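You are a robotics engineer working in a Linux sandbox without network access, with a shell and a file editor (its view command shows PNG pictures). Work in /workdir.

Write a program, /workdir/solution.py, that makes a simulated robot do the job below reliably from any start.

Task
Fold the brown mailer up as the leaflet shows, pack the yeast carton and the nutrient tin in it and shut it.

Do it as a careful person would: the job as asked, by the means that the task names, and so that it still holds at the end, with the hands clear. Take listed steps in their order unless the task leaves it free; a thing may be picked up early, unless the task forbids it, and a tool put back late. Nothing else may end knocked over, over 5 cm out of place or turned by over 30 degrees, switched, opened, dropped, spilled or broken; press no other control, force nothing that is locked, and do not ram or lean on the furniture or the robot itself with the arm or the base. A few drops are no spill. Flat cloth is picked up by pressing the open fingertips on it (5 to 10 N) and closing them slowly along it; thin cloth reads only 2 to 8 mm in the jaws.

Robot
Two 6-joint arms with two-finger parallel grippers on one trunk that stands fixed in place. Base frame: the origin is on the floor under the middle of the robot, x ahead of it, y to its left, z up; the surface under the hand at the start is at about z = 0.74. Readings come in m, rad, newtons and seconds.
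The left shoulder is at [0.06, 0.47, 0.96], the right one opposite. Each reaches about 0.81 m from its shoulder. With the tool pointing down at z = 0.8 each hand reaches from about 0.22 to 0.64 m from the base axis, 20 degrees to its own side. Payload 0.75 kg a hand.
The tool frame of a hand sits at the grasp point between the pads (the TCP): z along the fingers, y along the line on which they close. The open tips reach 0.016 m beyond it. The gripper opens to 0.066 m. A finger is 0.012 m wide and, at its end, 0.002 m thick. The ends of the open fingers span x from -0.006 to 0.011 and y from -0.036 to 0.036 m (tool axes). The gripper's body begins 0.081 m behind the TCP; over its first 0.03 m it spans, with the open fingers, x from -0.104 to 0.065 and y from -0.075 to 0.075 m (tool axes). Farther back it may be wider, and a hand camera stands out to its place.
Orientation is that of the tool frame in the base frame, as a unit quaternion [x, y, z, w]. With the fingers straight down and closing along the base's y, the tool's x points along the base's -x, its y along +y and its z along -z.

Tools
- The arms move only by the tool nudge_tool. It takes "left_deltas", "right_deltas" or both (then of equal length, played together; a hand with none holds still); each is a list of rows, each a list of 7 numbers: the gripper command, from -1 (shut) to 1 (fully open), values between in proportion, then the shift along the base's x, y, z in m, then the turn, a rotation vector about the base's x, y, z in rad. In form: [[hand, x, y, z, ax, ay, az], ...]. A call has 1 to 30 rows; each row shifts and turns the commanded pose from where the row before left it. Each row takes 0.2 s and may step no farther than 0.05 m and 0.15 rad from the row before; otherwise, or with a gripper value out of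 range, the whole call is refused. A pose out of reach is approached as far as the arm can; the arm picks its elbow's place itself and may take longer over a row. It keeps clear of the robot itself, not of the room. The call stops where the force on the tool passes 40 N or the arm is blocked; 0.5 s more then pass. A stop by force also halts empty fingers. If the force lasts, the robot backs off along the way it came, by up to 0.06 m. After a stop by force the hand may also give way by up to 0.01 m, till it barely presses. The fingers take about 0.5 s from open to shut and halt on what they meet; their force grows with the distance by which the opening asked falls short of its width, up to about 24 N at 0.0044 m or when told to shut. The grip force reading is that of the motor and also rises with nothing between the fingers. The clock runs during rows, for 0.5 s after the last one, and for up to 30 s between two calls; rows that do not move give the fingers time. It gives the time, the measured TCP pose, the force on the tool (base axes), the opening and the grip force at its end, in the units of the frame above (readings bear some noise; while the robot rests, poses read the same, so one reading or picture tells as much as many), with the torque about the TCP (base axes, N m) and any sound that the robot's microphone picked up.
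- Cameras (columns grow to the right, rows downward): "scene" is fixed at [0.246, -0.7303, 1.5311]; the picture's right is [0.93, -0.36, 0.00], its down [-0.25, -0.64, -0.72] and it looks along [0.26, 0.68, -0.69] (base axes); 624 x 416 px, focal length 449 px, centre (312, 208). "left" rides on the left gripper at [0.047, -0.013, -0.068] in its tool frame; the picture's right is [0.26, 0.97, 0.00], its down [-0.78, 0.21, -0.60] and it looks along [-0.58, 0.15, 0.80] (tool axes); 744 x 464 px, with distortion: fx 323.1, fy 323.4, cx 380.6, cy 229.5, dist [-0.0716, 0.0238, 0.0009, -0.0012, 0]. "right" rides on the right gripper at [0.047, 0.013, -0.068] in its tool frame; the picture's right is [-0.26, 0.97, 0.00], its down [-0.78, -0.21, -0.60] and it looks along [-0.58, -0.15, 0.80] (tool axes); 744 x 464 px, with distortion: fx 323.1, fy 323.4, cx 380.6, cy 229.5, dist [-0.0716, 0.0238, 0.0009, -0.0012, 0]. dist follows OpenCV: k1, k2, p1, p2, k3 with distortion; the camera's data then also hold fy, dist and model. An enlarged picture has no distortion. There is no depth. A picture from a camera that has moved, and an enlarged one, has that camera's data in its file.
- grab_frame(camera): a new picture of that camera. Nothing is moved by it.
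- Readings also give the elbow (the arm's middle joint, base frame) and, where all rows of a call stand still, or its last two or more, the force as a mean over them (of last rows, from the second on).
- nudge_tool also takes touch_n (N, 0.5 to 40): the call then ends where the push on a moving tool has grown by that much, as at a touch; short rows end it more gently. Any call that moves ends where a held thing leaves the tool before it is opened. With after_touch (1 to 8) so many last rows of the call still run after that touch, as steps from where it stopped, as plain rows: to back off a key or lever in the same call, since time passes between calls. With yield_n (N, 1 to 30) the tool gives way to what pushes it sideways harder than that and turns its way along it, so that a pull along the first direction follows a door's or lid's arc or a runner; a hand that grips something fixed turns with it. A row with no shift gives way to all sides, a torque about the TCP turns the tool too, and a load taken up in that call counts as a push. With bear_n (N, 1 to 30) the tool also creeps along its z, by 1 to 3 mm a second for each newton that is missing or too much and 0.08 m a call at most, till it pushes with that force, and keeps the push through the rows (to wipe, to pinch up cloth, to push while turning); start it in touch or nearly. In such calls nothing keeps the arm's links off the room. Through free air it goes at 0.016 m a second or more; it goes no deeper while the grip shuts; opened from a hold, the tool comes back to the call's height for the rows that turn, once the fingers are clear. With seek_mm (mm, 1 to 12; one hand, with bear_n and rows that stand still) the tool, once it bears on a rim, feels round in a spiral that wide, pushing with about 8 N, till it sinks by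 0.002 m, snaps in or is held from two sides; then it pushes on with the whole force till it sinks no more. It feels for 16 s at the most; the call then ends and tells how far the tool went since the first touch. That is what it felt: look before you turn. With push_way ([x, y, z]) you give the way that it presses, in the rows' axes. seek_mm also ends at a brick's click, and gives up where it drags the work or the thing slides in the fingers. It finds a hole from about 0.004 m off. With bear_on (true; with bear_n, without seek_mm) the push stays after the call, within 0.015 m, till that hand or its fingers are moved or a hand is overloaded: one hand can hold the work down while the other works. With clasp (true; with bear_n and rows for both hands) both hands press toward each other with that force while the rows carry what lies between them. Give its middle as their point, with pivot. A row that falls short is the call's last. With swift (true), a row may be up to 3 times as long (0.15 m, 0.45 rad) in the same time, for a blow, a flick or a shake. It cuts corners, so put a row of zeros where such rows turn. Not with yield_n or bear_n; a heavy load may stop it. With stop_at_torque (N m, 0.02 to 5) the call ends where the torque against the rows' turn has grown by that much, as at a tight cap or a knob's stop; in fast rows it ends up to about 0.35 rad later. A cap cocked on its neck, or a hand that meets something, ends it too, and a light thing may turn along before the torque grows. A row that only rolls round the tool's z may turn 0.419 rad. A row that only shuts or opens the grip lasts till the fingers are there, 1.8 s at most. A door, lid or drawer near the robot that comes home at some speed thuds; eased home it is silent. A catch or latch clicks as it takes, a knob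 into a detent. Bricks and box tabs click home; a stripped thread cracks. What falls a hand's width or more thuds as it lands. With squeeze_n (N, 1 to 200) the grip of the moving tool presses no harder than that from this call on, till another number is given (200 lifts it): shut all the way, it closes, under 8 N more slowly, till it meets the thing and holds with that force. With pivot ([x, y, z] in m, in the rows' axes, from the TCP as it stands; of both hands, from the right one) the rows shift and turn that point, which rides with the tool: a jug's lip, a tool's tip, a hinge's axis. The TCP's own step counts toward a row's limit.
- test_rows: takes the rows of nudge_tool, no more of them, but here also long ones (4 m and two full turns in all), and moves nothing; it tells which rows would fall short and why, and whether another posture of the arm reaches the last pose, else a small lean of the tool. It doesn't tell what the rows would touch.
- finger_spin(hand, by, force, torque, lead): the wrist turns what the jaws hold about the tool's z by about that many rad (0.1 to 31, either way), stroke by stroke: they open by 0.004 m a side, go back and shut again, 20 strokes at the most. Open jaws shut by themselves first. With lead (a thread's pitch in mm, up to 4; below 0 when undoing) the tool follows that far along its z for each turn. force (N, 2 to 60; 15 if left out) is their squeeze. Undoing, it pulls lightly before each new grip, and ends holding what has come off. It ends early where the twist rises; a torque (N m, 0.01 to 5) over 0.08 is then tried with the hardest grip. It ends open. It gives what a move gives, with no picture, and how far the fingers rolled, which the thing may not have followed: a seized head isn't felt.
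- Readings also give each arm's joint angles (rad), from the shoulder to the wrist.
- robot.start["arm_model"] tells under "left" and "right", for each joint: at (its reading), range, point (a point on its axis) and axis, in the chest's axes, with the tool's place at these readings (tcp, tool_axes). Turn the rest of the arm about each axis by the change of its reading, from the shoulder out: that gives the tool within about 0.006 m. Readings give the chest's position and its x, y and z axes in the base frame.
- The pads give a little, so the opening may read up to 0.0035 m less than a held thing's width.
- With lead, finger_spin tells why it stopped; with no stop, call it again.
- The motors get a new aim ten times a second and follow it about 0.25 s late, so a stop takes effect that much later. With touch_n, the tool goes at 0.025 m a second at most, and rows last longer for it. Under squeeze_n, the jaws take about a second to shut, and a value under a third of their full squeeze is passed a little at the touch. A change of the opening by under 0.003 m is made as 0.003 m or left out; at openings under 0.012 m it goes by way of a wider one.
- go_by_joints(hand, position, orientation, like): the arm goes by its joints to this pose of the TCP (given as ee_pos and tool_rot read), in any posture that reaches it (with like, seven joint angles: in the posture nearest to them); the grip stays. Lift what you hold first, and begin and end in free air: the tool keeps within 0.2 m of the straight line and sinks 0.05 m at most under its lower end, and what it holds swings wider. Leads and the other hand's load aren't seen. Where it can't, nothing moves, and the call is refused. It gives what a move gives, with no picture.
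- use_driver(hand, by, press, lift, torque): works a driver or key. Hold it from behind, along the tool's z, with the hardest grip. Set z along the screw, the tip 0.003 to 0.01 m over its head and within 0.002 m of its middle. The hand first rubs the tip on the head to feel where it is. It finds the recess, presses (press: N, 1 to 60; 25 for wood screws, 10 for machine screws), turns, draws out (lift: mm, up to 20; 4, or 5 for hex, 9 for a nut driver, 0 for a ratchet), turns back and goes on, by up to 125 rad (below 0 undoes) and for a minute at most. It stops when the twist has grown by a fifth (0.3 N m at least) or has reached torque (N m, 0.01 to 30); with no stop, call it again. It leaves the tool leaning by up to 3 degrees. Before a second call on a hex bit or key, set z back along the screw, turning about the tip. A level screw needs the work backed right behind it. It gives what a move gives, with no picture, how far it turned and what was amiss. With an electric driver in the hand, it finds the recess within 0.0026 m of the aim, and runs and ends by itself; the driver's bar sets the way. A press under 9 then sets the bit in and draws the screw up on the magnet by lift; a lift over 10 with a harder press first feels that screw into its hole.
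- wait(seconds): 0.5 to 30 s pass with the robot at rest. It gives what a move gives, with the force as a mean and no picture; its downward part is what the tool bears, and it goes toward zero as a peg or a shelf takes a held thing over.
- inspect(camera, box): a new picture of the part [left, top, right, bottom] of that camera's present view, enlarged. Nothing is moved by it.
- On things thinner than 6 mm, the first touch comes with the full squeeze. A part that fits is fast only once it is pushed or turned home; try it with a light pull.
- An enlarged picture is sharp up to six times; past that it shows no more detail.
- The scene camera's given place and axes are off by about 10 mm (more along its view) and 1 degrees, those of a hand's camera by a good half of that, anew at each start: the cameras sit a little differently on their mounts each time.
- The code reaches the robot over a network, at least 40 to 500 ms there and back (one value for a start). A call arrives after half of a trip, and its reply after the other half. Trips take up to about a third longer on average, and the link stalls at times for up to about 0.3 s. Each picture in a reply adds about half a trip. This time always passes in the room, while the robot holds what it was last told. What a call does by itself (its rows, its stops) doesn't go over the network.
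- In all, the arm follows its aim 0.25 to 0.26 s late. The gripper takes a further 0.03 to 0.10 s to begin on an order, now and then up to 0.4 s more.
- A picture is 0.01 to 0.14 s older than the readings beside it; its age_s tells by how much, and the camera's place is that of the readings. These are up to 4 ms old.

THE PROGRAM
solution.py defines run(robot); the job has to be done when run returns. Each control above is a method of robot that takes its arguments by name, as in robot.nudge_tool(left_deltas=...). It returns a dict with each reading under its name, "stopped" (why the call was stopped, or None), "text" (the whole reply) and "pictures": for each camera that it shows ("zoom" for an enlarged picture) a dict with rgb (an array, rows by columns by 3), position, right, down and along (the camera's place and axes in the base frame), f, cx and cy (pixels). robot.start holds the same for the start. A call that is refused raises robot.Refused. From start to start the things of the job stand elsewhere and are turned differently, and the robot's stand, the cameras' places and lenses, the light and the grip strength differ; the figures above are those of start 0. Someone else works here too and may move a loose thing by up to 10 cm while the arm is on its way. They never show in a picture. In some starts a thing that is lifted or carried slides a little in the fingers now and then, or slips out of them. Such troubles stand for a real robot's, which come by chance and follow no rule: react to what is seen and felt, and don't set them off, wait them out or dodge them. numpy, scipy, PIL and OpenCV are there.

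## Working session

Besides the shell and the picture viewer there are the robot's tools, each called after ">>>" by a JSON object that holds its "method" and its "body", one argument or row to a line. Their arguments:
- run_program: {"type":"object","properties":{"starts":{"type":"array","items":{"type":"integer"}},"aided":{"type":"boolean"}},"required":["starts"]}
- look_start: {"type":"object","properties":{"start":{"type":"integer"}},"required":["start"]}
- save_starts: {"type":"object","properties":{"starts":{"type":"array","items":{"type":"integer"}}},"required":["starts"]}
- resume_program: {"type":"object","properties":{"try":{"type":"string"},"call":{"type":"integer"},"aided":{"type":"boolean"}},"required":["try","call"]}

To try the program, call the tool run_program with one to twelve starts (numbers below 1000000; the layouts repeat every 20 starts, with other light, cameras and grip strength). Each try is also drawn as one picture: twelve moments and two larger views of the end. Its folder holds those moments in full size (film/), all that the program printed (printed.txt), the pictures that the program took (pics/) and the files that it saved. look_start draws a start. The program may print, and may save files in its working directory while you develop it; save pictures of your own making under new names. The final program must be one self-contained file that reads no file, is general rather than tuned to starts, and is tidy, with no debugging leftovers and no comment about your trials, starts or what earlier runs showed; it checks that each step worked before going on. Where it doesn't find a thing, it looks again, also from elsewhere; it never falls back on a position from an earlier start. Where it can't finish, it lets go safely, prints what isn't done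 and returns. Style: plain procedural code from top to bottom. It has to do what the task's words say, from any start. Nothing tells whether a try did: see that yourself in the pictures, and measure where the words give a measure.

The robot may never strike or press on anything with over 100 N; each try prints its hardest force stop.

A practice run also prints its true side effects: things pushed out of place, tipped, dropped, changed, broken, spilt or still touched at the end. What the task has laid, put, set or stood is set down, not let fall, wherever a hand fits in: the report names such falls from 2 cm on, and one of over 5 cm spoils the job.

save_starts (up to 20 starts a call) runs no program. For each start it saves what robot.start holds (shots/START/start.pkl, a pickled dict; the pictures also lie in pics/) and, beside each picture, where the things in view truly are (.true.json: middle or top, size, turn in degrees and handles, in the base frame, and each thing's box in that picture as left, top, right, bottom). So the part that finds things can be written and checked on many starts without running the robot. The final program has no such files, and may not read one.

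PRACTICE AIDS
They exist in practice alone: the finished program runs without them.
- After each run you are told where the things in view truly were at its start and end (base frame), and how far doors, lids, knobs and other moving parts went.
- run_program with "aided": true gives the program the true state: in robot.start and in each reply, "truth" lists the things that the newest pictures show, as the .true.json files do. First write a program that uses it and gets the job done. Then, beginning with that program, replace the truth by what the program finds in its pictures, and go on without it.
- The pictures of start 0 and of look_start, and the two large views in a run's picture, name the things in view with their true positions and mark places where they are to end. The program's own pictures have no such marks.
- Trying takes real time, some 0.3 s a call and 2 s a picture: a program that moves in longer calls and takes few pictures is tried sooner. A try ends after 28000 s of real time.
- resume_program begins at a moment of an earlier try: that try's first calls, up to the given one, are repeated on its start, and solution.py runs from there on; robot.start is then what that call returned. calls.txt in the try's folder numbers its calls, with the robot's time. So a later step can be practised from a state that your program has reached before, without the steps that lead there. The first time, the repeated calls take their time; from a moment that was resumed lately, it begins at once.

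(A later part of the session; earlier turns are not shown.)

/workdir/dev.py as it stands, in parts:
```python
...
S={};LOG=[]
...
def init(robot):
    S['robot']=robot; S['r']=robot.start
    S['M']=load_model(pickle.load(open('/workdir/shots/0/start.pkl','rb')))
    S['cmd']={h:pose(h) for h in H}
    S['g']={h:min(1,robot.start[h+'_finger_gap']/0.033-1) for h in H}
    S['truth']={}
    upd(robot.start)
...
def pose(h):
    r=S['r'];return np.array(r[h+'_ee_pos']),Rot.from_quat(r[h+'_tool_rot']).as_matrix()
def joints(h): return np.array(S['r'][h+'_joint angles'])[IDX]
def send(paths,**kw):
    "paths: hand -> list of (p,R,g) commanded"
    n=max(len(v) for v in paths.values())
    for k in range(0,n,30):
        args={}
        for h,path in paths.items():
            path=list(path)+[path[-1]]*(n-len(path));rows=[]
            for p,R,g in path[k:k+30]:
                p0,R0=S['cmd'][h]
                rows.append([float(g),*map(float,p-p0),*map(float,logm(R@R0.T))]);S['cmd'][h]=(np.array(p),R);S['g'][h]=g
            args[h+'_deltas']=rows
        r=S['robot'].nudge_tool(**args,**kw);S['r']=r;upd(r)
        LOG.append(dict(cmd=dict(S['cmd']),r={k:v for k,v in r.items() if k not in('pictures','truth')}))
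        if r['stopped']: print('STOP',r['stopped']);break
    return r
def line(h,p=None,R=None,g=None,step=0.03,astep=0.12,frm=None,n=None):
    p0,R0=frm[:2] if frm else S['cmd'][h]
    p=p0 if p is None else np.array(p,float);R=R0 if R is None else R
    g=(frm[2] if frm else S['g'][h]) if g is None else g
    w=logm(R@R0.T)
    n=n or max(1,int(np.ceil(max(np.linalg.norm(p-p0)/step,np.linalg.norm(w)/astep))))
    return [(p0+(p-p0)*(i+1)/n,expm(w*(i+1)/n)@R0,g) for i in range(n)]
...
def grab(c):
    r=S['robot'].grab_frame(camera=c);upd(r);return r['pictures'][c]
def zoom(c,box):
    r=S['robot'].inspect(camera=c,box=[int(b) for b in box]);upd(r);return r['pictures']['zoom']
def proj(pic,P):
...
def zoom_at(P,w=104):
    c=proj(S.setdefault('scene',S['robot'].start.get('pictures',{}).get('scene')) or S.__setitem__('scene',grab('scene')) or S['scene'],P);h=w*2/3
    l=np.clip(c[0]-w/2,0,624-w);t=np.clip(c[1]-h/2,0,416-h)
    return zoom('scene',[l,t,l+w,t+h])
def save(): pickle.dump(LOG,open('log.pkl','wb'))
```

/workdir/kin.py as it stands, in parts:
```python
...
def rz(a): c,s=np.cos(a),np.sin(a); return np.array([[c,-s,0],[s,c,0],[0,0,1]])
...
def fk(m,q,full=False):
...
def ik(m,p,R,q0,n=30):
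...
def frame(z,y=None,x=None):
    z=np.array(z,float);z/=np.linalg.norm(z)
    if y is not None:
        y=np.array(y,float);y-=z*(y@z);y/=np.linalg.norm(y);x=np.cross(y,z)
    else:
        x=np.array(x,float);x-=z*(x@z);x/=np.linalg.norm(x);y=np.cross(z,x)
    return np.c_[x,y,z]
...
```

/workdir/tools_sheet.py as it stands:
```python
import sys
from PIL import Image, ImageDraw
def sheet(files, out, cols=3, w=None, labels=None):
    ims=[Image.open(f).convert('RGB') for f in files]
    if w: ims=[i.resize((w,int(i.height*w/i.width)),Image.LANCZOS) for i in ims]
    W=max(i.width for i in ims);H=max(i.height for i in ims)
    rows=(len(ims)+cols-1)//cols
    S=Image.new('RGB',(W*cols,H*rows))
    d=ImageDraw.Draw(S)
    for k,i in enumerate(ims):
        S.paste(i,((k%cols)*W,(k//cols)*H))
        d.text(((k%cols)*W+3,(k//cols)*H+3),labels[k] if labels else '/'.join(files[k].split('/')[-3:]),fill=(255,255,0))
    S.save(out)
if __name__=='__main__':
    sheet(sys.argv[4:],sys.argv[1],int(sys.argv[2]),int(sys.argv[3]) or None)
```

```bash
cd /workdir; cat runs/005*/printed.txt
```

```text
[60 60 60 60 60 60] [  4  38 -11   5   1  -5][1.9, -0.7, 5.1][0.0, -0.19, -0.08] [ 9 31  2  6 -7 -1][2.3, 0.3, 4.0][0.02, -0.36, -0.05] 3.5
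[0 0 0 0 0 0] [  1  -4 -18  -3 -10  -2][-0.9, -0.5, -7.6][0.01, 0.31, -0.03] [  0  -4  -9  -3 -11  -4][0.3, 0.1, -5.9][-0.06, 0.35, 0.06] 5.2
[-60 -60 -60 -60 -60 -60] [ -1 -10 -21 -10  -2   1][0.6, -0.2, -7.6][0.04, 0.28, -0.04] [  4 -12  -6 -11 -22   4][-0.2, 0.7, -6.4][-0.05, 0.38, 0.04] 6.8
[0 0 0 0 0 0] [ 3 24 -4 -1  2  0][0.1, 1.2, 3.8][-0.04, -0.32, 0.02] [10 29 -2 -2 -4  7][2.3, 0.7, 3.4][0.06, -0.35, -0.04] 8.4
[60 60 60 60 60 60] [ 2 31 -9  0  8 -3][2.1, -1.7, 4.5][-0.01, -0.24, -0.01] [  2  37 -10   4   2  -5][0.9, 1.2, 3.3][0.03, -0.34, -0.06] 10.0
[0 0 0 0 0 0] [  0  -8 -22  -3  -1  -4][0.7, -0.3, -6.4][0.09, 0.26, -0.08] [  0  -2 -14  -3  -9  -7][-0.9, 0.3, -6.0][-0.1, 0.37, 0.04] 11.6
[-60 -60 -60 -60 -60 -60] [ -5 -14 -19  -5   0  -6][-0.4, -1.6, -7.4][0.07, 0.32, 0.0] [ -3  -7 -13  -6  -8  -4][-0.6, 0.7, -6.6][-0.07, 0.3, 0.04] 13.2
[0 0 0 0 0 0] [ 0 24 -3  4  4 -4][1.7, 0.0, 4.9][0.05, -0.19, 0.01] [ 3 25  4  2 -4  0][1.8, 0.5, 3.6][0.07, -0.37, -0.08] 14.8
[0 0 0 0 0 0] [ 0 24 -3  2  4 -4][1.5, -1.5, 4.3][-0.01, -0.15, -0.03] [ 3 25  4  2 -4  0][1.2, 0.1, 3.7][0.09, -0.36, -0.08] 17.6
[0 0 0 0 0 0] [ 0 24 -3  2  4 -4][1.1, -1.1, 4.6][0.01, -0.2, -0.01] [ 3 25  4  2 -4  0][1.7, 1.1, 3.9][0.09, -0.37, -0.05] 20.5
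[0 0 0 0 0 0] [ 0 24 -3  2  4 -4][2.2, -1.0, 5.0][-0.01, -0.15, -0.01] [ 3 25  4  2 -4  0][0.7, -0.2, 3.7][0.05, -0.35, -0.06] 23.3
[0 0 0 0 0 0] [ 0 24 -3  2  4 -4][3.0, -0.9, 5.0][-0.01, -0.18, 0.04] [ 3 25  4  2 -4  0][1.0, 0.0, 2.8][0.09, -0.35, -0.12] 26.1
[-4 -4 -4 -4 -4 -4] [-4 20 -7  2 -2 -8][2.4, -0.2, 4.1][0.06, 0.28, -0.09] [ 1 21  0 -6 -8 -1][-2.3, -0.6, 1.0][0.08, -0.36, -0.09] 27.0
[-8 -8 -8 -8 -8 -8] [ -1  16 -11  -6  -6   2][-0.3, 0.0, 1.2][0.1, 0.05, -0.04] [ -3  17  -4   2 -12  -8][-4.7, -2.8, -1.6][0.03, 0.0, -0.04] 27.8
[-12 -12 -12 -12 -12 -12] [ -4  12 -15  -1  -3  -5][-0.8, 0.0, 0.8][0.16, 0.21, -0.13] [ -2  13  -8   0 -14  -9][-3.6, -2.2, -1.8][-0.13, 0.14, 0.1] 28.7
[-16 -16 -16 -16 -16 -16] [ -2   8 -19  -3  -3  -8][-5.2, 2.5, -2.5][0.05, 0.34, -0.04] [ -2   9  -7   0 -16  -8][-5.4, -3.2, -4.2][0.09, 0.04, -0.07] 29.6
[-20 -20 -20 -20 -20 -20] [ -1   4 -17  -4  -7  -5][-4.4, 3.3, -4.8][0.05, 0.28, -0.04] [ -1   5 -11  -4 -13  -1][1.3, 1.2, -2.8][-0.17, 0.3, 0.15] 30.4
[-24 -24 -24 -24 -24 -24] [ -2   0 -16  -2  -4  -2][-3.0, 1.1, -4.0][0.02, 0.3, -0.06] [ -2   1 -15  -3 -12  -3][0.8, 1.2, -5.5][-0.08, 0.37, 0.05] 31.2
[-28 -28 -28 -28 -28 -28] [ -2  -4 -17  -1  -6  -2][-1.8, 0.2, -4.1][0.15, 0.23, -0.14] [ -4  -1 -17  -5 -11  -7][-0.4, -0.7, -6.7][-0.1, 0.34, 0.1] 32.1
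[-32 -32 -32 -32 -32 -32] [ -3  -8 -19   0  -2 -10][1.0, -0.6, -5.8][0.09, 0.24, -0.13] [ -3   0 -16  -2 -10  -4][-0.4, 0.8, -6.2][-0.09, 0.34, 0.11] 32.9
[-36 -36 -36 -36 -36 -36] [  0 -12 -19  -9  -2   9][0.1, -0.2, -7.4][0.12, 0.11, -0.13] [  0  -4 -11  -6 -12   2][-1.4, 0.6, -7.3][-0.05, 0.07, 0.03] 33.7
[-40 -40 -40 -40 -40 -40] [  0  -9 -22 -13  -1   5][1.7, -2.5, -6.4][0.03, 0.36, -0.07] [  1  -6 -10  -9 -14   0][-0.9, 0.8, -6.0][-0.06, 0.27, 0.05] 34.5
[-44 -44 -44 -44 -44 -44] [ -3 -12 -20  -8  -1   1][-0.1, -0.6, -8.7][0.09, 0.31, -0.04] [  1  -6  -9  -7 -18   3][-1.2, 1.8, -7.4][-0.09, 0.2, 0.08] 35.4
[-48 -48 -48 -48 -48 -48] [ -3 -12 -16   2  -4  -6][-0.6, -1.1, -7.7][0.13, 0.11, -0.06] [ -1  -3 -11  -1 -13  -5][0.6, 0.4, -6.5][-0.03, 0.31, 0.12] 36.3
[80  0  0  0  0  0] [11 18  1 -3  2  7][-0.2, -0.1, 4.8][-0.08, -0.29, 0.08] [ 5 29  2  3 -4 -4][0.7, 0.2, 4.9][0.07, -0.32, -0.03] 37.9
[0 0 0 0 0 0] [-2 17 -4 -3  6  3][1.0, -1.4, 7.3][0.09, 0.25, -0.08] [-2 29  0  0 -4 -4][-1.2, 2.1, 3.4][0.06, -0.35, -0.07] 39.1
[-80   0   0   0   0   0] [ 2 17 -4  1  2  0][-2.7, -1.0, 2.0][-0.13, -0.23, 0.16] [ -7  29  -5   2  -4 -11][0.2, 2.1, 2.9][0.07, -0.06, -0.07] 40.4
[0 0 0 0 0 0] [ 5 17 -4  2 -1 -4][3.9, -1.4, 2.2][-0.03, 0.1, -0.04] [ 7 29 -5  0 -9 -2][-2.9, -3.5, 0.1][0.2, -0.28, -0.15] 41.6
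[ 0 80  0  0  0  0] [ 5 23 -6  1 -3  0][-2.9, 2.3, 2.9][-0.11, -0.18, 0.09] [ 3 34 -5  2 -5 -7][1.5, -0.5, 5.9][-0.16, 0.27, 0.16] 42.8
[0 0 0 0 0 0] [  5  -8 -10  -8   1  12][11.3, -8.3, -2.8][0.14, 0.24, -0.12] [ 1 -1 -5  2 -7 -9][5.5, 4.3, -5.0][-0.07, 0.02, 0.05] 44.0
[  0 -80   0   0   0   0] [  5  -9 -10  -4  -1   5][3.2, -3.4, -7.5][-0.2, -0.26, 0.14] [  1  -4  -5   0  -7 -11][3.4, 1.8, -6.1][-0.09, 0.15, 0.08] 45.2
[0 0 0 0 0 0] [  3  15 -10   1   1   0][-7.6, 5.8, -1.1][-0.09, -0.23, 0.12] [ 1 24 -5 -5 -9 -2][-3.8, -3.8, 2.0][0.02, 0.1, 0.01] 46.4
[ 0  0 80  0  0  0] [ 3 15  1  1 -1  0][4.3, -3.3, 2.4][-0.04, -0.17, 0.09] [  1  24  -2   0 -11  -4][5.0, 3.1, 1.7][-0.08, 0.19, 0.04] 47.9
[0 0 0 0 0 0] [  3  15 -17   2   2  -2][-4.2, 3.4, 0.1][0.18, 0.26, -0.19] [  1  24 -17  -2 -11   0][-6.4, -4.3, -1.8][-0.03, 0.16, 0.06] 49.3
[  0   0 -80   0   0   0] [  0  15 -16   4   2 -11][-6.8, 6.4, -0.2][0.16, 0.27, -0.17] [  1  24 -14   0 -11  -4][-7.3, -5.9, -2.9][0.0, -0.09, -0.02] 50.7
[0 0 0 0 0 0] [  0  15   1   2  -1 -11][3.3, -2.3, 1.4][-0.19, -0.27, 0.14] [  0  24  -3   0  -7 -11][3.5, 1.3, 4.0][-0.17, 0.24, 0.2] 52.1
[ 0  0  0 80  0  0] [ 0 15 -3  7 -1 -9][0.6, -2.4, 0.5][-0.07, -0.31, 0.06] [  0  24  -3   5  -5 -13][0.9, 0.9, 2.7][-0.01, -0.17, -0.01] 53.3
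[0 0 0 0 0 0] [ 1 15 -3  1 -3 -4][0.1, -1.5, 1.2][-0.16, -0.21, 0.13] [ 0 24 -3 -5 -5 -6][1.9, 3.1, 2.6][0.12, -0.08, -0.14] 54.5
[  0   0   0 -80   0   0] [ 1 15 -4 -8 -1  5][1.7, -1.2, 1.2][-0.08, -0.04, 0.11] [ 0 24 -3 -5 -5 -4][0.8, 2.0, 0.9][0.16, -0.11, -0.15] 55.8
[0 0 0 0 0 0] [ 3 15 -6 -3 -1  5][3.0, -4.5, 2.4][0.15, 0.12, -0.11] [ 0 24 -3  0 -7 -4][-0.1, 0.1, 2.6][-0.13, -0.03, 0.06] 57.0
[ 0  0  0  0 80  0] [ 3 15 -6 -1  0  0][2.5, -4.8, 0.5][-0.08, -0.32, 0.07] [ 3 24 -3 -3 -2  1][2.0, 1.3, 2.4][0.07, -0.34, -0.05] 58.2
[0 0 0 0 0 0] [  3  15  -6   2 -10  -7][0.2, 0.4, 1.9][0.16, 0.19, -0.14] [  3  24  -3  -2 -12  -4][-0.9, -1.2, 2.3][-0.09, 0.35, 0.09] 59.4
[  0   0   0   0 -80   0] [ 3 15 -6  1 -4 -6][-0.6, 1.1, 3.2][0.2, 0.23, -0.15] [  1  22  -3   2 -16  -7][-4.6, -5.3, 2.3][-0.09, 0.38, 0.13] 60.6
[0 0 0 0 0 0] [ 1 15 -6 -1  4 -6][0.5, -0.5, 1.8][-0.08, -0.16, 0.07] [ 1 22 -3 -2 -2 -4][-0.5, 2.1, 0.9][0.05, -0.35, -0.09] 61.8
[ 0  0  0  0  0 80] [  0  15  -6   4   4 -11][2.2, -0.4, 0.8][-0.03, 0.04, 0.03] [ 1 22 -3 -2 -7  1][2.6, 0.5, 3.7][-0.15, 0.25, 0.15] 63.0
[0 0 0 0 0 0] [  0  15  -6  -1   2 -11][-2.7, 2.3, 0.8][-0.11, -0.21, 0.17] [ 3 22 -3 -3 -7 -2][0.8, 0.1, 2.4][0.1, 0.02, -0.05] 64.2
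[  0   0   0   0   0 -80] [ 0 15 -6 -4  2 -2][0.9, -1.9, 2.5][0.08, 0.0, -0.04] [ 3 22 -3  0 -9 -5][0.4, 0.3, 0.6][-0.08, -0.02, 0.05] 65.6
[0 0 0 0 0 0] [ 0 15 -6  1 -1 -2][-2.2, 1.8, -0.1][-0.13, -0.27, 0.1] [ 3 22 -3  0 -9  0][-3.4, -1.8, 0.0][0.1, -0.32, -0.08] 66.8
```

```bash
cd /workdir
cat >> dev.py <<'E'

# ---- friction compensated motion; "want" poses are those of the tip point
TIP=np.array([0,0,0.016])
HY=np.array([3,17,6,3,4,3])*1e-3
def cinit():
    S['bias']={h:np.array([0,10,-8,0,0,0])*1e-3 for h in H}
    S['dir']={h:np.zeros(6) for h in H}
    S['q']={h:qnow(h) for h in H}
    S['want']={h:tip(h) for h in H}
def tip(h):
    p,R=pose(h);return p+R@TIP,R
def qnow(h): return ik(S['M'][h],*pose(h),joints(h))[0]
def wline(h,p=None,R=None,g=None,step=0.03,frm=None,n=None,astep=0.1):
    return line(h,p,R,g,step,astep,frm=frm or (*S['want'][h],S['g'][h]),n=n)
def chain(h,*wps,step=0.03):
    out=[]
    for w in wps:
        w=list(w)+[None]*(3-len(w));out+=wline(h,*w[:3],step=w[3] if len(w)>3 else step,frm=out[-1] if out else None)
    return out
def follow(paths,learn=False,**kw):
    out={}
    for h,path in paths.items():
        m=S['M'][h];out[h]=[];q=S['q'][h];s=S['dir'][h];last=S['cmd'][h]
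        for p,R,g in path:
            q2,e=ik(m,p-R@TIP,R,q)
            if e>1e-4 or (q2<m['rng'][:,0]).any() or (q2>m['rng'][:,1]).any(): print('UNREACH',h,p,q2,e)
            s=np.clip(s+(q2-q)/0.002,-1,1);q=q2
            pc,Rc=fk(m,q+S['bias'][h]+HY*s)
            out[h]+=line(h,pc,Rc,g,0.049,0.149,frm=(*last,g));last=(pc,Rc)
        S['q'][h]=q;S['dir'][h]=s;S['want'][h]=path[-1][:2]
    return send(out,**kw)
def settle(hs,tol=0.0015,n=4):
    for k in range(n):
        paths={}
        for h in hs:
            e=S['q'][h]-qnow(h)
            if np.linalg.norm(S['want'][h][0]-tip(h)[0])<tol: continue
            big=np.abs(e)>0.0015
            same=np.sign(e)*S['dir'][h]>0.5
            S['bias'][h]=S['bias'][h]+np.where(big,e*np.where(same,0.8,0.4),0)
            S['dir'][h]=np.where(big,np.sign(e),S['dir'][h])
            paths[h]=[(*S['want'][h],S['g'][h])]
        if not paths: break
        follow(paths)
    return [((S['want'][h][0]-tip(h)[0])*1000).round(1) for h in hs],k
def go(h,p=None,R=None,g=None,step=0.03,**kw): return follow({h:wline(h,p,R,g,step)},**kw)
def box():
    t=S['truth']['brown mailer'];return np.array(t['centre'])*[1,1,0]+[0,0,0.74],rz(np.radians(t['yaw']+90))
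def W(u,v,z=0):
    c,R=box();return c+R@[u,v,z]
def L(p):
    c,R=box();return R.T@(p-c)
def ori(az,tilt,roll=0):
    "tool pointing down, leaning by tilt so that it points toward azimuth az (box frame, deg); roll 0: closing axis in the lean plane"
    a=np.radians(az);t=np.radians(tilt);d=np.array([np.cos(a),np.sin(a),0])
    z=d*np.sin(t)+[0,0,-np.cos(t)]
    return box()[1]@frame(z,y=d*np.cos(t)+[0,0,np.sin(t)])@rz(np.radians(roll))
SHORT={'front wall':'F','back wall':'B','lid':'Lid','tuck flap':'Tk'}
def angs():
    o=[]
    for n in S['seen']:
        t=S['truth'][n]
        if 'now' in t and abs(t['now'])>0.6: o.append('%s=%.0f'%(SHORT.get(n,''.join(w[0] for w in n.split()[:3])),t['now']))
    m=S['truth']['brown mailer']
    return ' '.join(sorted(o))+' @%s %s t%s'%(m['centre'],m['yaw'],m['tilt'])
def rep(tag,*hs):
    print(tag,'#%d'%S.get('n',0),*[h[0]+str((L(tip(h)[0])*1000).round(1))+str(S['r'][h+'_force']) for h in hs],angs())
E
cat > solution.py <<'E'
import sys; sys.path.insert(0,'/workdir')
from dev import *
def run(robot):
    init(robot);cinit()
    RR=ori(90,25);RL=ori(-90,30,180)
    follow({'right':wline('right',W(0,-0.02,0.03),RR,-1),'left':wline('left',W(0,0.24,0.03),RL,-1)})
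    print(settle(H));grab('left');grab('right')
    follow({'right':wline('right',W(0,-0.02,-0.012),step=0.008),'left':wline('left',W(0,0.24,-0.006),step=0.008)})
    rep('down',*H);zoom_at(W(0,0.22,0.01))
    for v in (0.228,0.222,0.217,0.212):
        go('left',W(0,v,-0.004),step=0.004);rep(v,*H)
    zoom_at(W(0,0.22,0.01));grab('left')
    for a in (4,8,14,25,40):
        r=0.212-0.0933;a=np.radians(a)
        go('left',W(0,0.0933+r*np.cos(a),r*np.sin(a)),step=0.004);zoom_at(W(0,0.18,0.03),140);rep(a,*H)
    save()
E
```

```text
(no output)
```

>>> {"method": "run_program", "body": {
  "starts": [15],
  "aided": true
}}

```text
start 15: the program ran to its end; ended at 20 s after 23 calls; force stops 1, the hardest at 43 N; side effects: refill is still touched; picture: runs/006_start15/film.png
truly, at the start (base frame, m): brown mailer middle [0.3, 0.035, 0.741], turned -92.0 degrees; yeast carton middle [0.483, 0.268, 0.749], turned -31.0 degrees; brown mailer inside top [0.304, 0.035, 0.743], turned -92.0 degrees; nutrient tin middle [0.393, -0.273, 0.749], turned 162.0 degrees; brown mailer right back ear middle [0.385, -0.086, 0.741], turned to 0.0 degrees (shut 90.0, open 0.0); brown mailer right outer wall middle [0.294, -0.089, 0.741], turned to 0.0 degrees (shut 90.0, open 0.0); brown mailer right wall top middle [0.293, -0.123, 0.741], turned to 0.0 degrees (shut 90.0, open 0.0); brown mailer right inner wall middle [0.292, -0.156, 0.741], turned to 0.0 degrees (shut 90.0, open 0.0); brown mailer right front ear middle [0.204, -0.079, 0.741], turned to -0.0 degrees (shut 90.0, open 0.0); brown mailer right lid wing middle [0.479, -0.077, 0.741], turned to 0.0 degrees (shut 90.0, open 0.0); brown mailer back wall middle [0.392, 0.031, 0.741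], turned to -0.0 degrees (shut 90.0, open 0.0); brown mailer left inner wall middle [0.308, 0.226, 0.741], turned to 0.0 degrees (shut 90.0, open 0.0); brown mailer left wall top middle [0.306, 0.193, 0.741], turned to 0.0 degrees (shut 90.0, open 0.0); brown mailer left outer wall middle [0.305, 0.159, 0.741], turned to 0.0 degrees (shut 90.0, open 0.0); brown mailer left back ear middle [0.395, 0.148, 0.741], turned to 0.0 degrees (shut 90.0, open 0.0); brown mailer lid middle [0.482, 0.027, 0.741], turned to -0.0 degrees (shut 90.0, open 0.0)
truly, at the end (base frame, m): brown mailer middle [0.301, 0.039, 0.741], turned -93.0 degrees; yeast carton middle [0.483, 0.268, 0.749], turned -31.0 degrees; brown mailer inside top [0.305, 0.038, 0.743], turned -93.0 degrees; nutrient tin middle [0.393, -0.273, 0.749], turned 162.0 degrees; brown mailer front wall middle [0.21, 0.043, 0.742], turned to 0.0 degrees (shut 90.0, open 0.0); brown mailer left inner wall middle [0.31, 0.23, 0.741], turned to 0.0 degrees (shut 90.0, open 0.0); brown mailer back wall middle [0.393, 0.034, 0.742], turned to 0.0 degrees (shut 90.0, open 0.0); brown mailer right outer wall middle [0.296, -0.085, 0.742], turned to 0.0 degrees (shut 90.0, open 0.0); brown mailer left wall top middle [0.308, 0.196, 0.742], turned to -0.0 degrees (shut 90.0, open 0.0); brown mailer left outer wall middle [0.307, 0.162, 0.742], turned to 0.0 degrees (shut 90.0, open 0.0); brown mailer right front ear middle [0.206, -0.075, 0.742], turned to 0.0 degrees (shut 90.0, open 0.0); brown mailer right back ear middle [0.387, -0.083, 0.742], turned to 0.0 degrees (shut 90.0, open 0.0); brown mailer right wall top middle [0.294, -0.119, 0.742], turned to -0.0 degrees (shut 90.0, open 0.0); brown mailer left front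 ear middle [0.216, 0.16, 0.742], turned to 0.0 degrees (shut 90.0, open 0.0); brown mailer left back ear middle [0.397, 0.152, 0.742], turned to 0.0 degrees (shut 90.0, open 0.0); brown mailer right inner wall middle [0.293, -0.152, 0.742], turned to -0.0 degrees (shut 90.0, open 0.0)
truly, parts that move: brown mailer right back ear turns from 90 (shut) to 0 (open) degrees: 0 at the start, 0 to 0 on the way, 0 at the end; brown mailer right outer wall turns from 90 (shut) to 0 (open) degrees: 0 at the start, 0 to 0 on the way, 0 at the end; brown mailer right wall top turns from 90 (shut) to 0 (open) degrees: 0 at the start, 0 to 0 on the way, -0 at the end; brown mailer right inner wall turns from 90 (shut) to 0 (open) degrees: 0 at the start, 0 to 0 on the way, -0 at the end; brown mailer right front ear turns from 90 (shut) to 0 (open) degrees: -0 at the start, -0 to -0 on the way, 0 at the end; brown mailer right lid wing turns from 90 (shut) to 0 (open) degrees: 0 at the start, 0 to 0 on the way, 0 at the end; brown mailer back wall turns from 90 (shut) to 0 (open) degrees: -0 at the start, -0 to -0 on the way, 0 at the end; brown mailer left inner wall turns from 90 (shut) to 0 (open) degrees: 0 at the start, 0 to 0 on the way, 0 at the end
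([array([0.8, 0.2, 0.9]), array([-0.3, -0. ,  0.4])], 2)
STOP stopped in row 6 (left hand): the force on the tool passed its limit at 43 N (the readings are from after the stop); the commanded pose is now the measured one
down #0 l[ -7.1 233.1   1.7][-2.6, -1.1, 2.1] r[  1.6 -19.7   5.1][2.0, 2.4, 1.0]  @[0.301, 0.039, 0.741] -93.0 t0
0.228 #0 l[ -4.3 227.3   3.1][-6.6, 4.4, 4.3] r[  1.6 -19.7   5.1][2.3, 2.7, 0.2]  @[0.301, 0.039, 0.741] -93.0 t0
0.222 #0 l[ -4.  221.4   3.5][-6.1, 4.1, 4.8] r[  1.5 -19.6   5.1][0.9, 3.1, 1.1]  @[0.301, 0.039, 0.741] -93.0 t0
0.217 #0 l[ -3.5 219.3   3.6][-8.5, 11.2, 9.0] r[  1.7 -19.7   5. ][1.4, 1.5, 0.9]  @[0.301, 0.039, 0.741] -93.0 t0
0.212 #0 l[ -3.7 211.    4.1][-6.7, 4.7, 6.3] r[  1.7 -19.9   5.1][1.0, 2.7, 0.2]  @[0.301, 0.039, 0.741] -93.0 t0
0.06981317007977318 #0 l[ -3.5 209.7  16.7][5.1, -3.2, -10.2] r[  1.7 -19.9   5.1][1.1, 2.0, 1.3]  @[0.301, 0.039, 0.741] -93.0 t0
0.13962634015954636 #0 l[ -4.3 209.7  24.4][2.7, -1.6, -9.7] r[  1.7 -19.9   5.1][1.8, 2.4, 0.0]  @[0.301, 0.039, 0.741] -93.0 t0
0.24434609527920614 #0 l[ -5.8 208.   36.8][0.5, 0.7, -8.9] r[  1.7 -19.9   5.1][2.8, 2.9, 0.4]  @[0.301, 0.039, 0.741] -93.0 t0
0.4363323129985824 #0 l[ -2.6 198.3  59. ][-1.8, 1.3, -9.3] r[  1.7 -19.9   5.1][1.4, 2.4, 0.4]  @[0.301, 0.039, 0.741] -93.0 t0
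0.6981317007977318 #0 l[ -2.3 181.5  85.6][-1.5, 0.3, -10.2] r[  1.7 -19.9   5.1][1.5, 2.3, 0.7]  @[0.301, 0.039, 0.741] -93.0 t0
```

```bash
cd /workdir; cat > sh.sh <<'E'
#!/bin/bash
# sh.sh cols width [pattern] [run]
d=${4:-$(ls -d runs/* | tail -1)}
python3 tools_sheet.py v/s1.png $1 $2 $(ls $d/pics/*.png | grep -v '/000_' | grep -E "${3:-.}")
E
chmod +x sh.sh; ./sh.sh 4 470
```

```text
(no output)
```

View /workdir/v/s1.png

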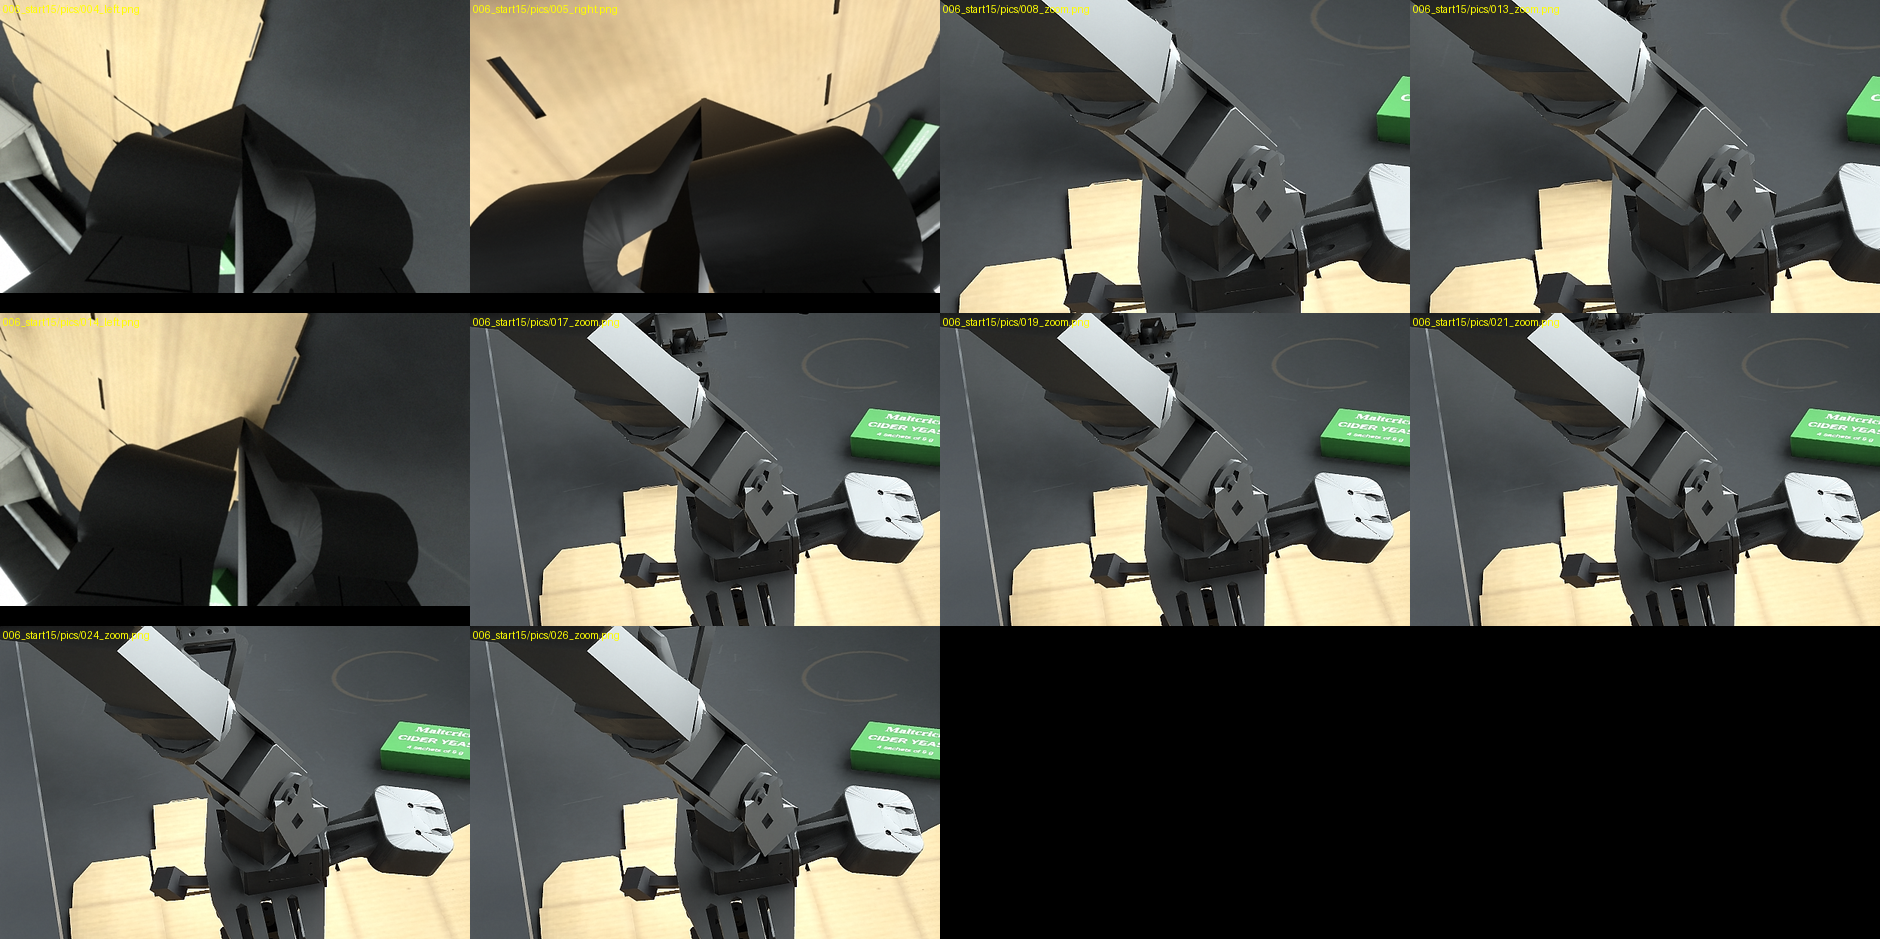

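```bash
cd /workdir; python3 - <<'E'
s=open('dev.py').read()
s=s.replace("""        if r['stopped']: print('STOP',r['stopped']);break""","""        S['n']=S.get('n',0)+1
        if r['stopped']:
            print('STOP',r['stopped'][:150])
            for h in paths:
                S['cmd'][h]=pose(h)
                if 'q' in S: S['q'][h]=qnow(h);S['want'][h]=tip(h);S['dir'][h]=np.zeros(6)
            break""")
s=s.replace("r=S['robot'].grab_frame(camera=c);","S['n']=S.get('n',0)+1;r=S['robot'].grab_frame(camera=c);")
s=s.replace("r=S['robot'].inspect(","S['n']=S.get('n',0)+1;r=S['robot'].inspect(")
open('dev.py','w').write(s)
E
cat > solution.py <<'E'
import sys; sys.path.insert(0,'/workdir')
from dev import *
def run(robot):
    init(robot);cinit()
    RR=ori(90,25);RL=ori(-90,25,180)
    follow({'right':wline('right',W(0,-0.24,0.02),RR,-1),'left':wline('left',W(0,0.04,0.02),RL,-1)})
    print(settle(H))
    for z in (0.012,0.008,0.004,0.002,0,-0.002,-0.004):
        follow({'right':wline('right',W(0,-0.24,max(z,-0.002)),step=0.008),'left':wline('left',W(0,0.04,z),step=0.008)})
        rep(z,*H)
    zoom_at(W(0,-0.22,0.01))
    for v in (0.228,0.222,0.218,0.214):
        go('right',W(0,-v,-0.002),step=0.004);rep(v,*H)
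    zoom_at(W(0,-0.22,0.01));grab('right')
    for a in (2,5,10,25):
        r=0.214-0.0933;a=np.radians(a)
        go('right',W(0,-0.0933-r*np.cos(a),r*np.sin(a)),step=0.004);zoom_at(W(0,-0.2,0.02),104);rep(round(a,2),*H)
    save()
E
```

```text
(no output)
```

>>> {"method": "run_program", "body": {
  "starts": [8],
  "aided": true
}}

```text
start 8: the program ran to its end; ended at 37 s after 27 calls; force stops 5, the hardest at 45 N; side effects: refill is still touched; picture: runs/007_start8/film.png
truly, at the start (base frame, m): brown mailer middle [0.305, -0.081, 0.741], turned -76.0 degrees; yeast carton middle [0.403, 0.32, 0.749], turned -151.0 degrees; brown mailer inside top [0.309, -0.08, 0.743], turned -76.0 degrees; nutrient tin middle [0.398, -0.376, 0.749], turned -137.0 degrees; brown mailer left back ear middle [0.364, 0.055, 0.741], turned to 0.0 degrees (shut 90.0, open 0.0); brown mailer left inner wall middle [0.257, 0.104, 0.741], turned to 0.0 degrees (shut 90.0, open 0.0); brown mailer left wall top middle [0.266, 0.072, 0.741], turned to 0.0 degrees (shut 90.0, open 0.0); brown mailer left outer wall middle [0.274, 0.039, 0.741], turned to 0.0 degrees (shut 90.0, open 0.0); brown mailer right inner wall middle [0.352, -0.267, 0.741], turned to 0.0 degrees (shut 90.0, open 0.0); brown mailer left lid wing middle [0.457, 0.066, 0.741], turned to 0.0 degrees (shut 90.0, open 0.0); brown mailer right wall top middle [0.344, -0.234, 0.741], turned to 0.0 degrees (shut 90.0, open 0.0); brown mailer right outer wall middle [0.336, -0.201, 0.741], turned to 0.0 degrees (shut 90.0, open 0.0); brown mailer right back ear middle [0.422, -0.173, 0.741], turned to 0.0 degrees (shut 90.0, open 0.0); brown mailer right front ear middle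 [0.246, -0.218, 0.741], turned to -0.0 degrees (shut 90.0, open 0.0); brown mailer back wall middle [0.394, -0.059, 0.741], turned to -0.0 degrees (shut 90.0, open 0.0); brown mailer left front ear middle [0.188, 0.01, 0.741], turned to -0.0 degrees (shut 90.0, open 0.0)
truly, at the end (base frame, m): brown mailer middle [0.307, -0.085, 0.741], turned -75.0 degrees; yeast carton middle [0.403, 0.32, 0.749], turned -151.0 degrees; brown mailer inside top [0.311, -0.084, 0.743], turned -75.0 degrees; nutrient tin middle [0.398, -0.376, 0.749], turned -137.0 degrees; brown mailer right inner wall middle [0.355, -0.27, 0.742], turned to 0.0 degrees (shut 90.0, open 0.0); brown mailer right wall top middle [0.347, -0.238, 0.742], turned to -0.0 degrees (shut 90.0, open 0.0); brown mailer left outer wall middle [0.276, 0.035, 0.742], turned to 0.0 degrees (shut 90.0, open 0.0); brown mailer right outer wall middle [0.338, -0.205, 0.742], turned to 0.0 degrees (shut 90.0, open 0.0); brown mailer back wall middle [0.396, -0.062, 0.741], turned to -0.0 degrees (shut 90.0, open 0.0); brown mailer front wall middle [0.218, -0.108, 0.742], turned to 0.0 degrees (shut 90.0, open 0.0); brown mailer left wall top middle [0.268, 0.067, 0.742], turned to -0.0 degrees (shut 90.0, open 0.0); brown mailer left back ear middle [0.366, 0.051, 0.742], turned to 0.0 degrees (shut 90.0, open 0.0); brown mailer left front ear middle [0.19, 0.006, 0.742], turned to 0.0 degrees (shut 90.0, open 0.0); brown mailer right back ear middle [0.424, -0.176, 0.742], turned to 0.0 degrees (shut 90.0, open 0.0); brown mailer right front ear middle [0.249, -0.222, 0.742], turned to 0.0 degrees (shut 90.0, open 0.0); brown mailer left inner wall middle [0.259, 0.1, 0.742], turned to -0.0 degrees (shut 90.0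, open 0.0)
truly, parts that move: brown mailer left back ear turns from 90 (shut) to 0 (open) degrees: 0 at the start, 0 to 0 on the way, 0 at the end; brown mailer left inner wall turns from 90 (shut) to 0 (open) degrees: 0 at the start, 0 to 0 on the way, -0 at the end; brown mailer left wall top turns from 90 (shut) to 0 (open) degrees: 0 at the start, 0 to 0 on the way, -0 at the end; brown mailer left outer wall turns from 90 (shut) to 0 (open) degrees: 0 at the start, 0 to 0 on the way, 0 at the end; brown mailer right inner wall turns from 90 (shut) to 0 (open) degrees: 0 at the start, 0 to 0 on the way, 0 at the end; brown mailer left lid wing turns from 90 (shut) to 0 (open) degrees: 0 at the start, 0 to 0 on the way, 0 at the end; brown mailer right wall top turns from 90 (shut) to 0 (open) degrees: 0 at the start, 0 to 0 on the way, -0 at the end; brown mailer right outer wall turns from 90 (shut) to 0 (open) degrees: 0 at the start, 0 to 0 on the way, 0 at the end
][-0.8, -0.5, 5.8]  @[0.305, -0.081, 0.741] -76.0 t0
0.008 #7 l[-0.  40.5  9.9][-1.8, 3.7, 4.9] r[   0.4 -239.4    6.5][0.3, -2.0, 4.2]  @[0.305, -0.081, 0.741] -76.0 t0
0.004 #8 l[-0.3 40.1  6. ][-3.4, 5.4, 5.2] r[  -1.1 -238.8    3.1][-7.9, -4.0, 9.1]  @[0.305, -0.081, 0.741] -76.0 t0
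0.002 #9 l[-0.1 39.3  5.5][-4.4, 6.7, 5.4] r[  -0.9 -238.8    2.9][-14.9, -6.7, 19.6]  @[0.305, -0.081, 0.742] -76.0 t0
0 #10 l[ 0.6 39.2  5.2][-7.5, 15.8, 11.4] r[  -0.6 -237.9    2.8][-14.9, -8.2, 22.5]  @[0.305, -0.082, 0.741] -76.0 t0
-0.002 #11 l[ 0.4 39.2  5.3][-7.0, 13.7, 9.5] r[  -0.9 -235.8    2.8][-19.4, -6.6, 26.8]  @[0.306, -0.084, 0.741] -76.0 t0
-0.004 #12 l[-0.3 39.5  5.2][-7.8, 14.0, 11.3] r[  -1.6 -234.5    2.8][-18.2, -3.0, 26.2]  @[0.307, -0.085, 0.741] -76.0 t0
STOP stopped in row 3 (right hand): the force on the tool passed its limit at 45 N (the readings are from after the stop); the commanded pose is now the me
0.228 #14 l[ 0.5 40.1  5.5][-2.1, 2.4, 2.1] r[  -5.6 -231.1    4.8][-3.3, -1.1, 3.1]  @[0.307, -0.086, 0.741] -75.0 t0
STOP stopped in row 3 (right hand): the force on the tool passed its limit at 41 N (the readings are from after the stop); the commanded pose is now the me
0.222 #15 l[ 0.4 40.1  5.5][-2.3, 4.3, 1.2] r[  -4.7 -232.2    3.6][-1.9, -2.3, 6.3]  @[0.307, -0.086, 0.741] -75.0 t0
STOP stopped in row 3 (right hand): the force on the tool passed its limit at 45 N (the readings are from after the stop); the commanded pose is now the me
0.218 #16 l[ 0.2 40.2  5.5][-2.3, 3.5, 1.2] r[  -4.6 -232.     3.6][-0.1, -2.9, 5.3]  @[0.307, -0.086, 0.741] -75.0 t0
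STOP stopped in row 3 (right hand): the force on the tool passed its limit at 42 N (the readings are from after the stop); the commanded pose is now the me
0.214 #17 l[-0.2 39.1  5.5][-2.8, 4.6, 0.3] r[  -4.9 -232.8    3.6][-1.9, -2.8, 5.3]  @[0.307, -0.085, 0.741] -75.0 t0
STOP stopped in row 4 (right hand): the force on the tool passed its limit at 40 N (the readings are from after the stop); the commanded pose is now the me
0.03 #21 l[-0.1 39.1  5.6][-1.5, 2.8, 1.4] r[  -2.  -231.     3.5][5.1, -0.8, 2.3]  @[0.307, -0.085, 0.741] -75.0 t0
0.09 #23 l[ 0.1 39.   5.8][-2.1, 3.5, 1.2] r[   4.4 -213.1    7.8][2.2, -0.9, -7.2]  @[0.307, -0.085, 0.741] -75.0 t0
0.17 #25 l[ 0.1 39.   5.8][-1.4, 3.7, 0.8] r[   4.8 -211.5   17.2][2.0, -0.1, -9.7]  @[0.307, -0.085, 0.741] -75.0 t0
0.44 #27 l[ 0.1 39.   5.8][-1.5, 3.7, 0.2] r[   5.4 -203.1   47.4][1.6, 0.1, -8.2]  @[0.307, -0.085, 0.741] -75.0 t0
```

```bash
cd /workdir; ./sh.sh 4 470; head -5 $(ls -d runs/* | tail -1)/printed.txt
```

```text
([array([-1.7, -0.6,  1.7]), array([ 0.6, -0.8,  0.2])], 3)
0.012 #6 l[ 0.2 39.5 14.5][0.4, -0.5, 4.9] r[   0.2 -239.8   10.3][-0.8, -0.5, 5.8]  @[0.305, -0.081, 0.741] -76.0 t0
0.008 #7 l[-0.  40.5  9.9][-1.8, 3.7, 4.9] r[   0.4 -239.4    6.5][0.3, -2.0, 4.2]  @[0.305, -0.081, 0.741] -76.0 t0
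0.004 #8 l[-0.3 40.1  6. ][-3.4, 5.4, 5.2] r[  -1.1 -238.8    3.1][-7.9, -4.0, 9.1]  @[0.305, -0.081, 0.741] -76.0 t0
0.002 #9 l[-0.1 39.3  5.5][-4.4, 6.7, 5.4] r[  -0.9 -238.8    2.9][-14.9, -6.7, 19.6]  @[0.305, -0.081, 0.742] -76.0 t0
```

View /workdir/v/s1.png

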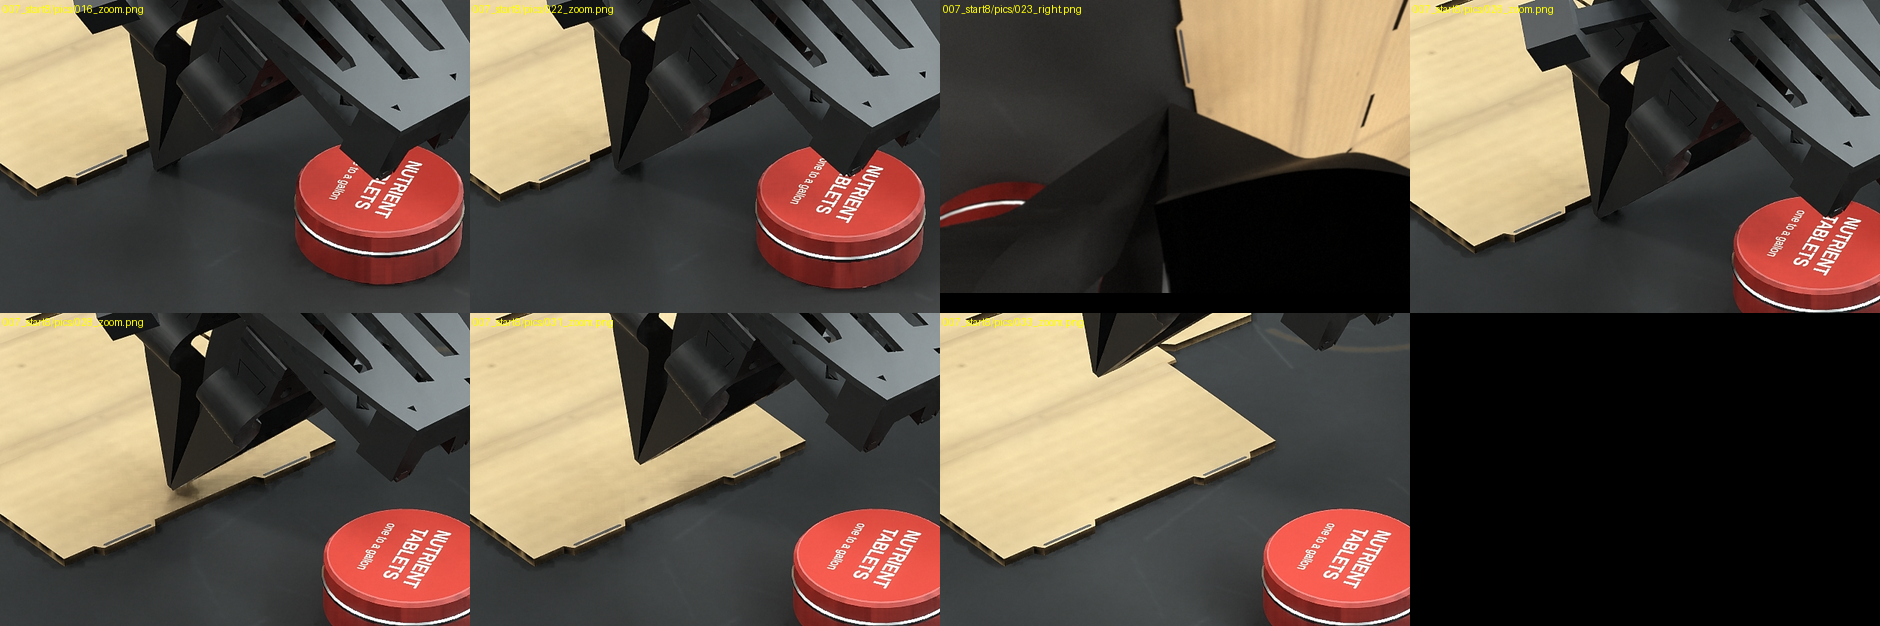

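```bash
cd /workdir
cat >> dev.py <<'E'
def land(h,n=4,depth=0.025):
    p,R=S['want'][h]
    r=go(h,p-[0,0,depth],step=0.002,touch_n=n);return r
def raw(h,d=(0,0,0),g=None,n=1,**kw):
    p,R=S['cmd'][h];return send({h:line(h,p+np.array(d),R,g,n=n)},**kw)
E
cat > solution.py <<'E'
import sys; sys.path.insert(0,'/workdir')
from dev import *
def run(robot):
    init(robot);cinit()
    RR=ori(90,9);RL=ori(-90,8,180)
    follow({'right':wline('right',W(0,-0.192,0.03),RR,1),'left':wline('left',W(0,0.05,0.03),RL,-1)})
    follow({'right':wline('right',W(0,-0.192,0.02)),'left':wline('left',W(0,0.05,0.015))})
    print(settle(H))
    land('left',8);rep('land',*H)
    raw('left',n=5,bear_n=12,bear_on=True);rep('bear',*H)
    land('right',4);rep('land',*H)
    zoom_at(W(0,-0.2,0.01))
    raw('right',g=0.2,n=6,squeeze_n=5);rep('close',*H);print(S['r']['right_finger_gap'],S['r']['right_finger_force'])
    zoom_at(W(0,-0.2,0.01));grab('right')
    p=tip('right')[0]
    for z in (3,8,15,30):
        go('right',p+[0,0,z/1000],step=0.003);zoom_at(W(0,-0.2,0.02),104);rep(z,*H);print(S['r']['right_finger_gap'],S['r']['right_finger_force'])
    save()
E
```

```text
(no output)
```

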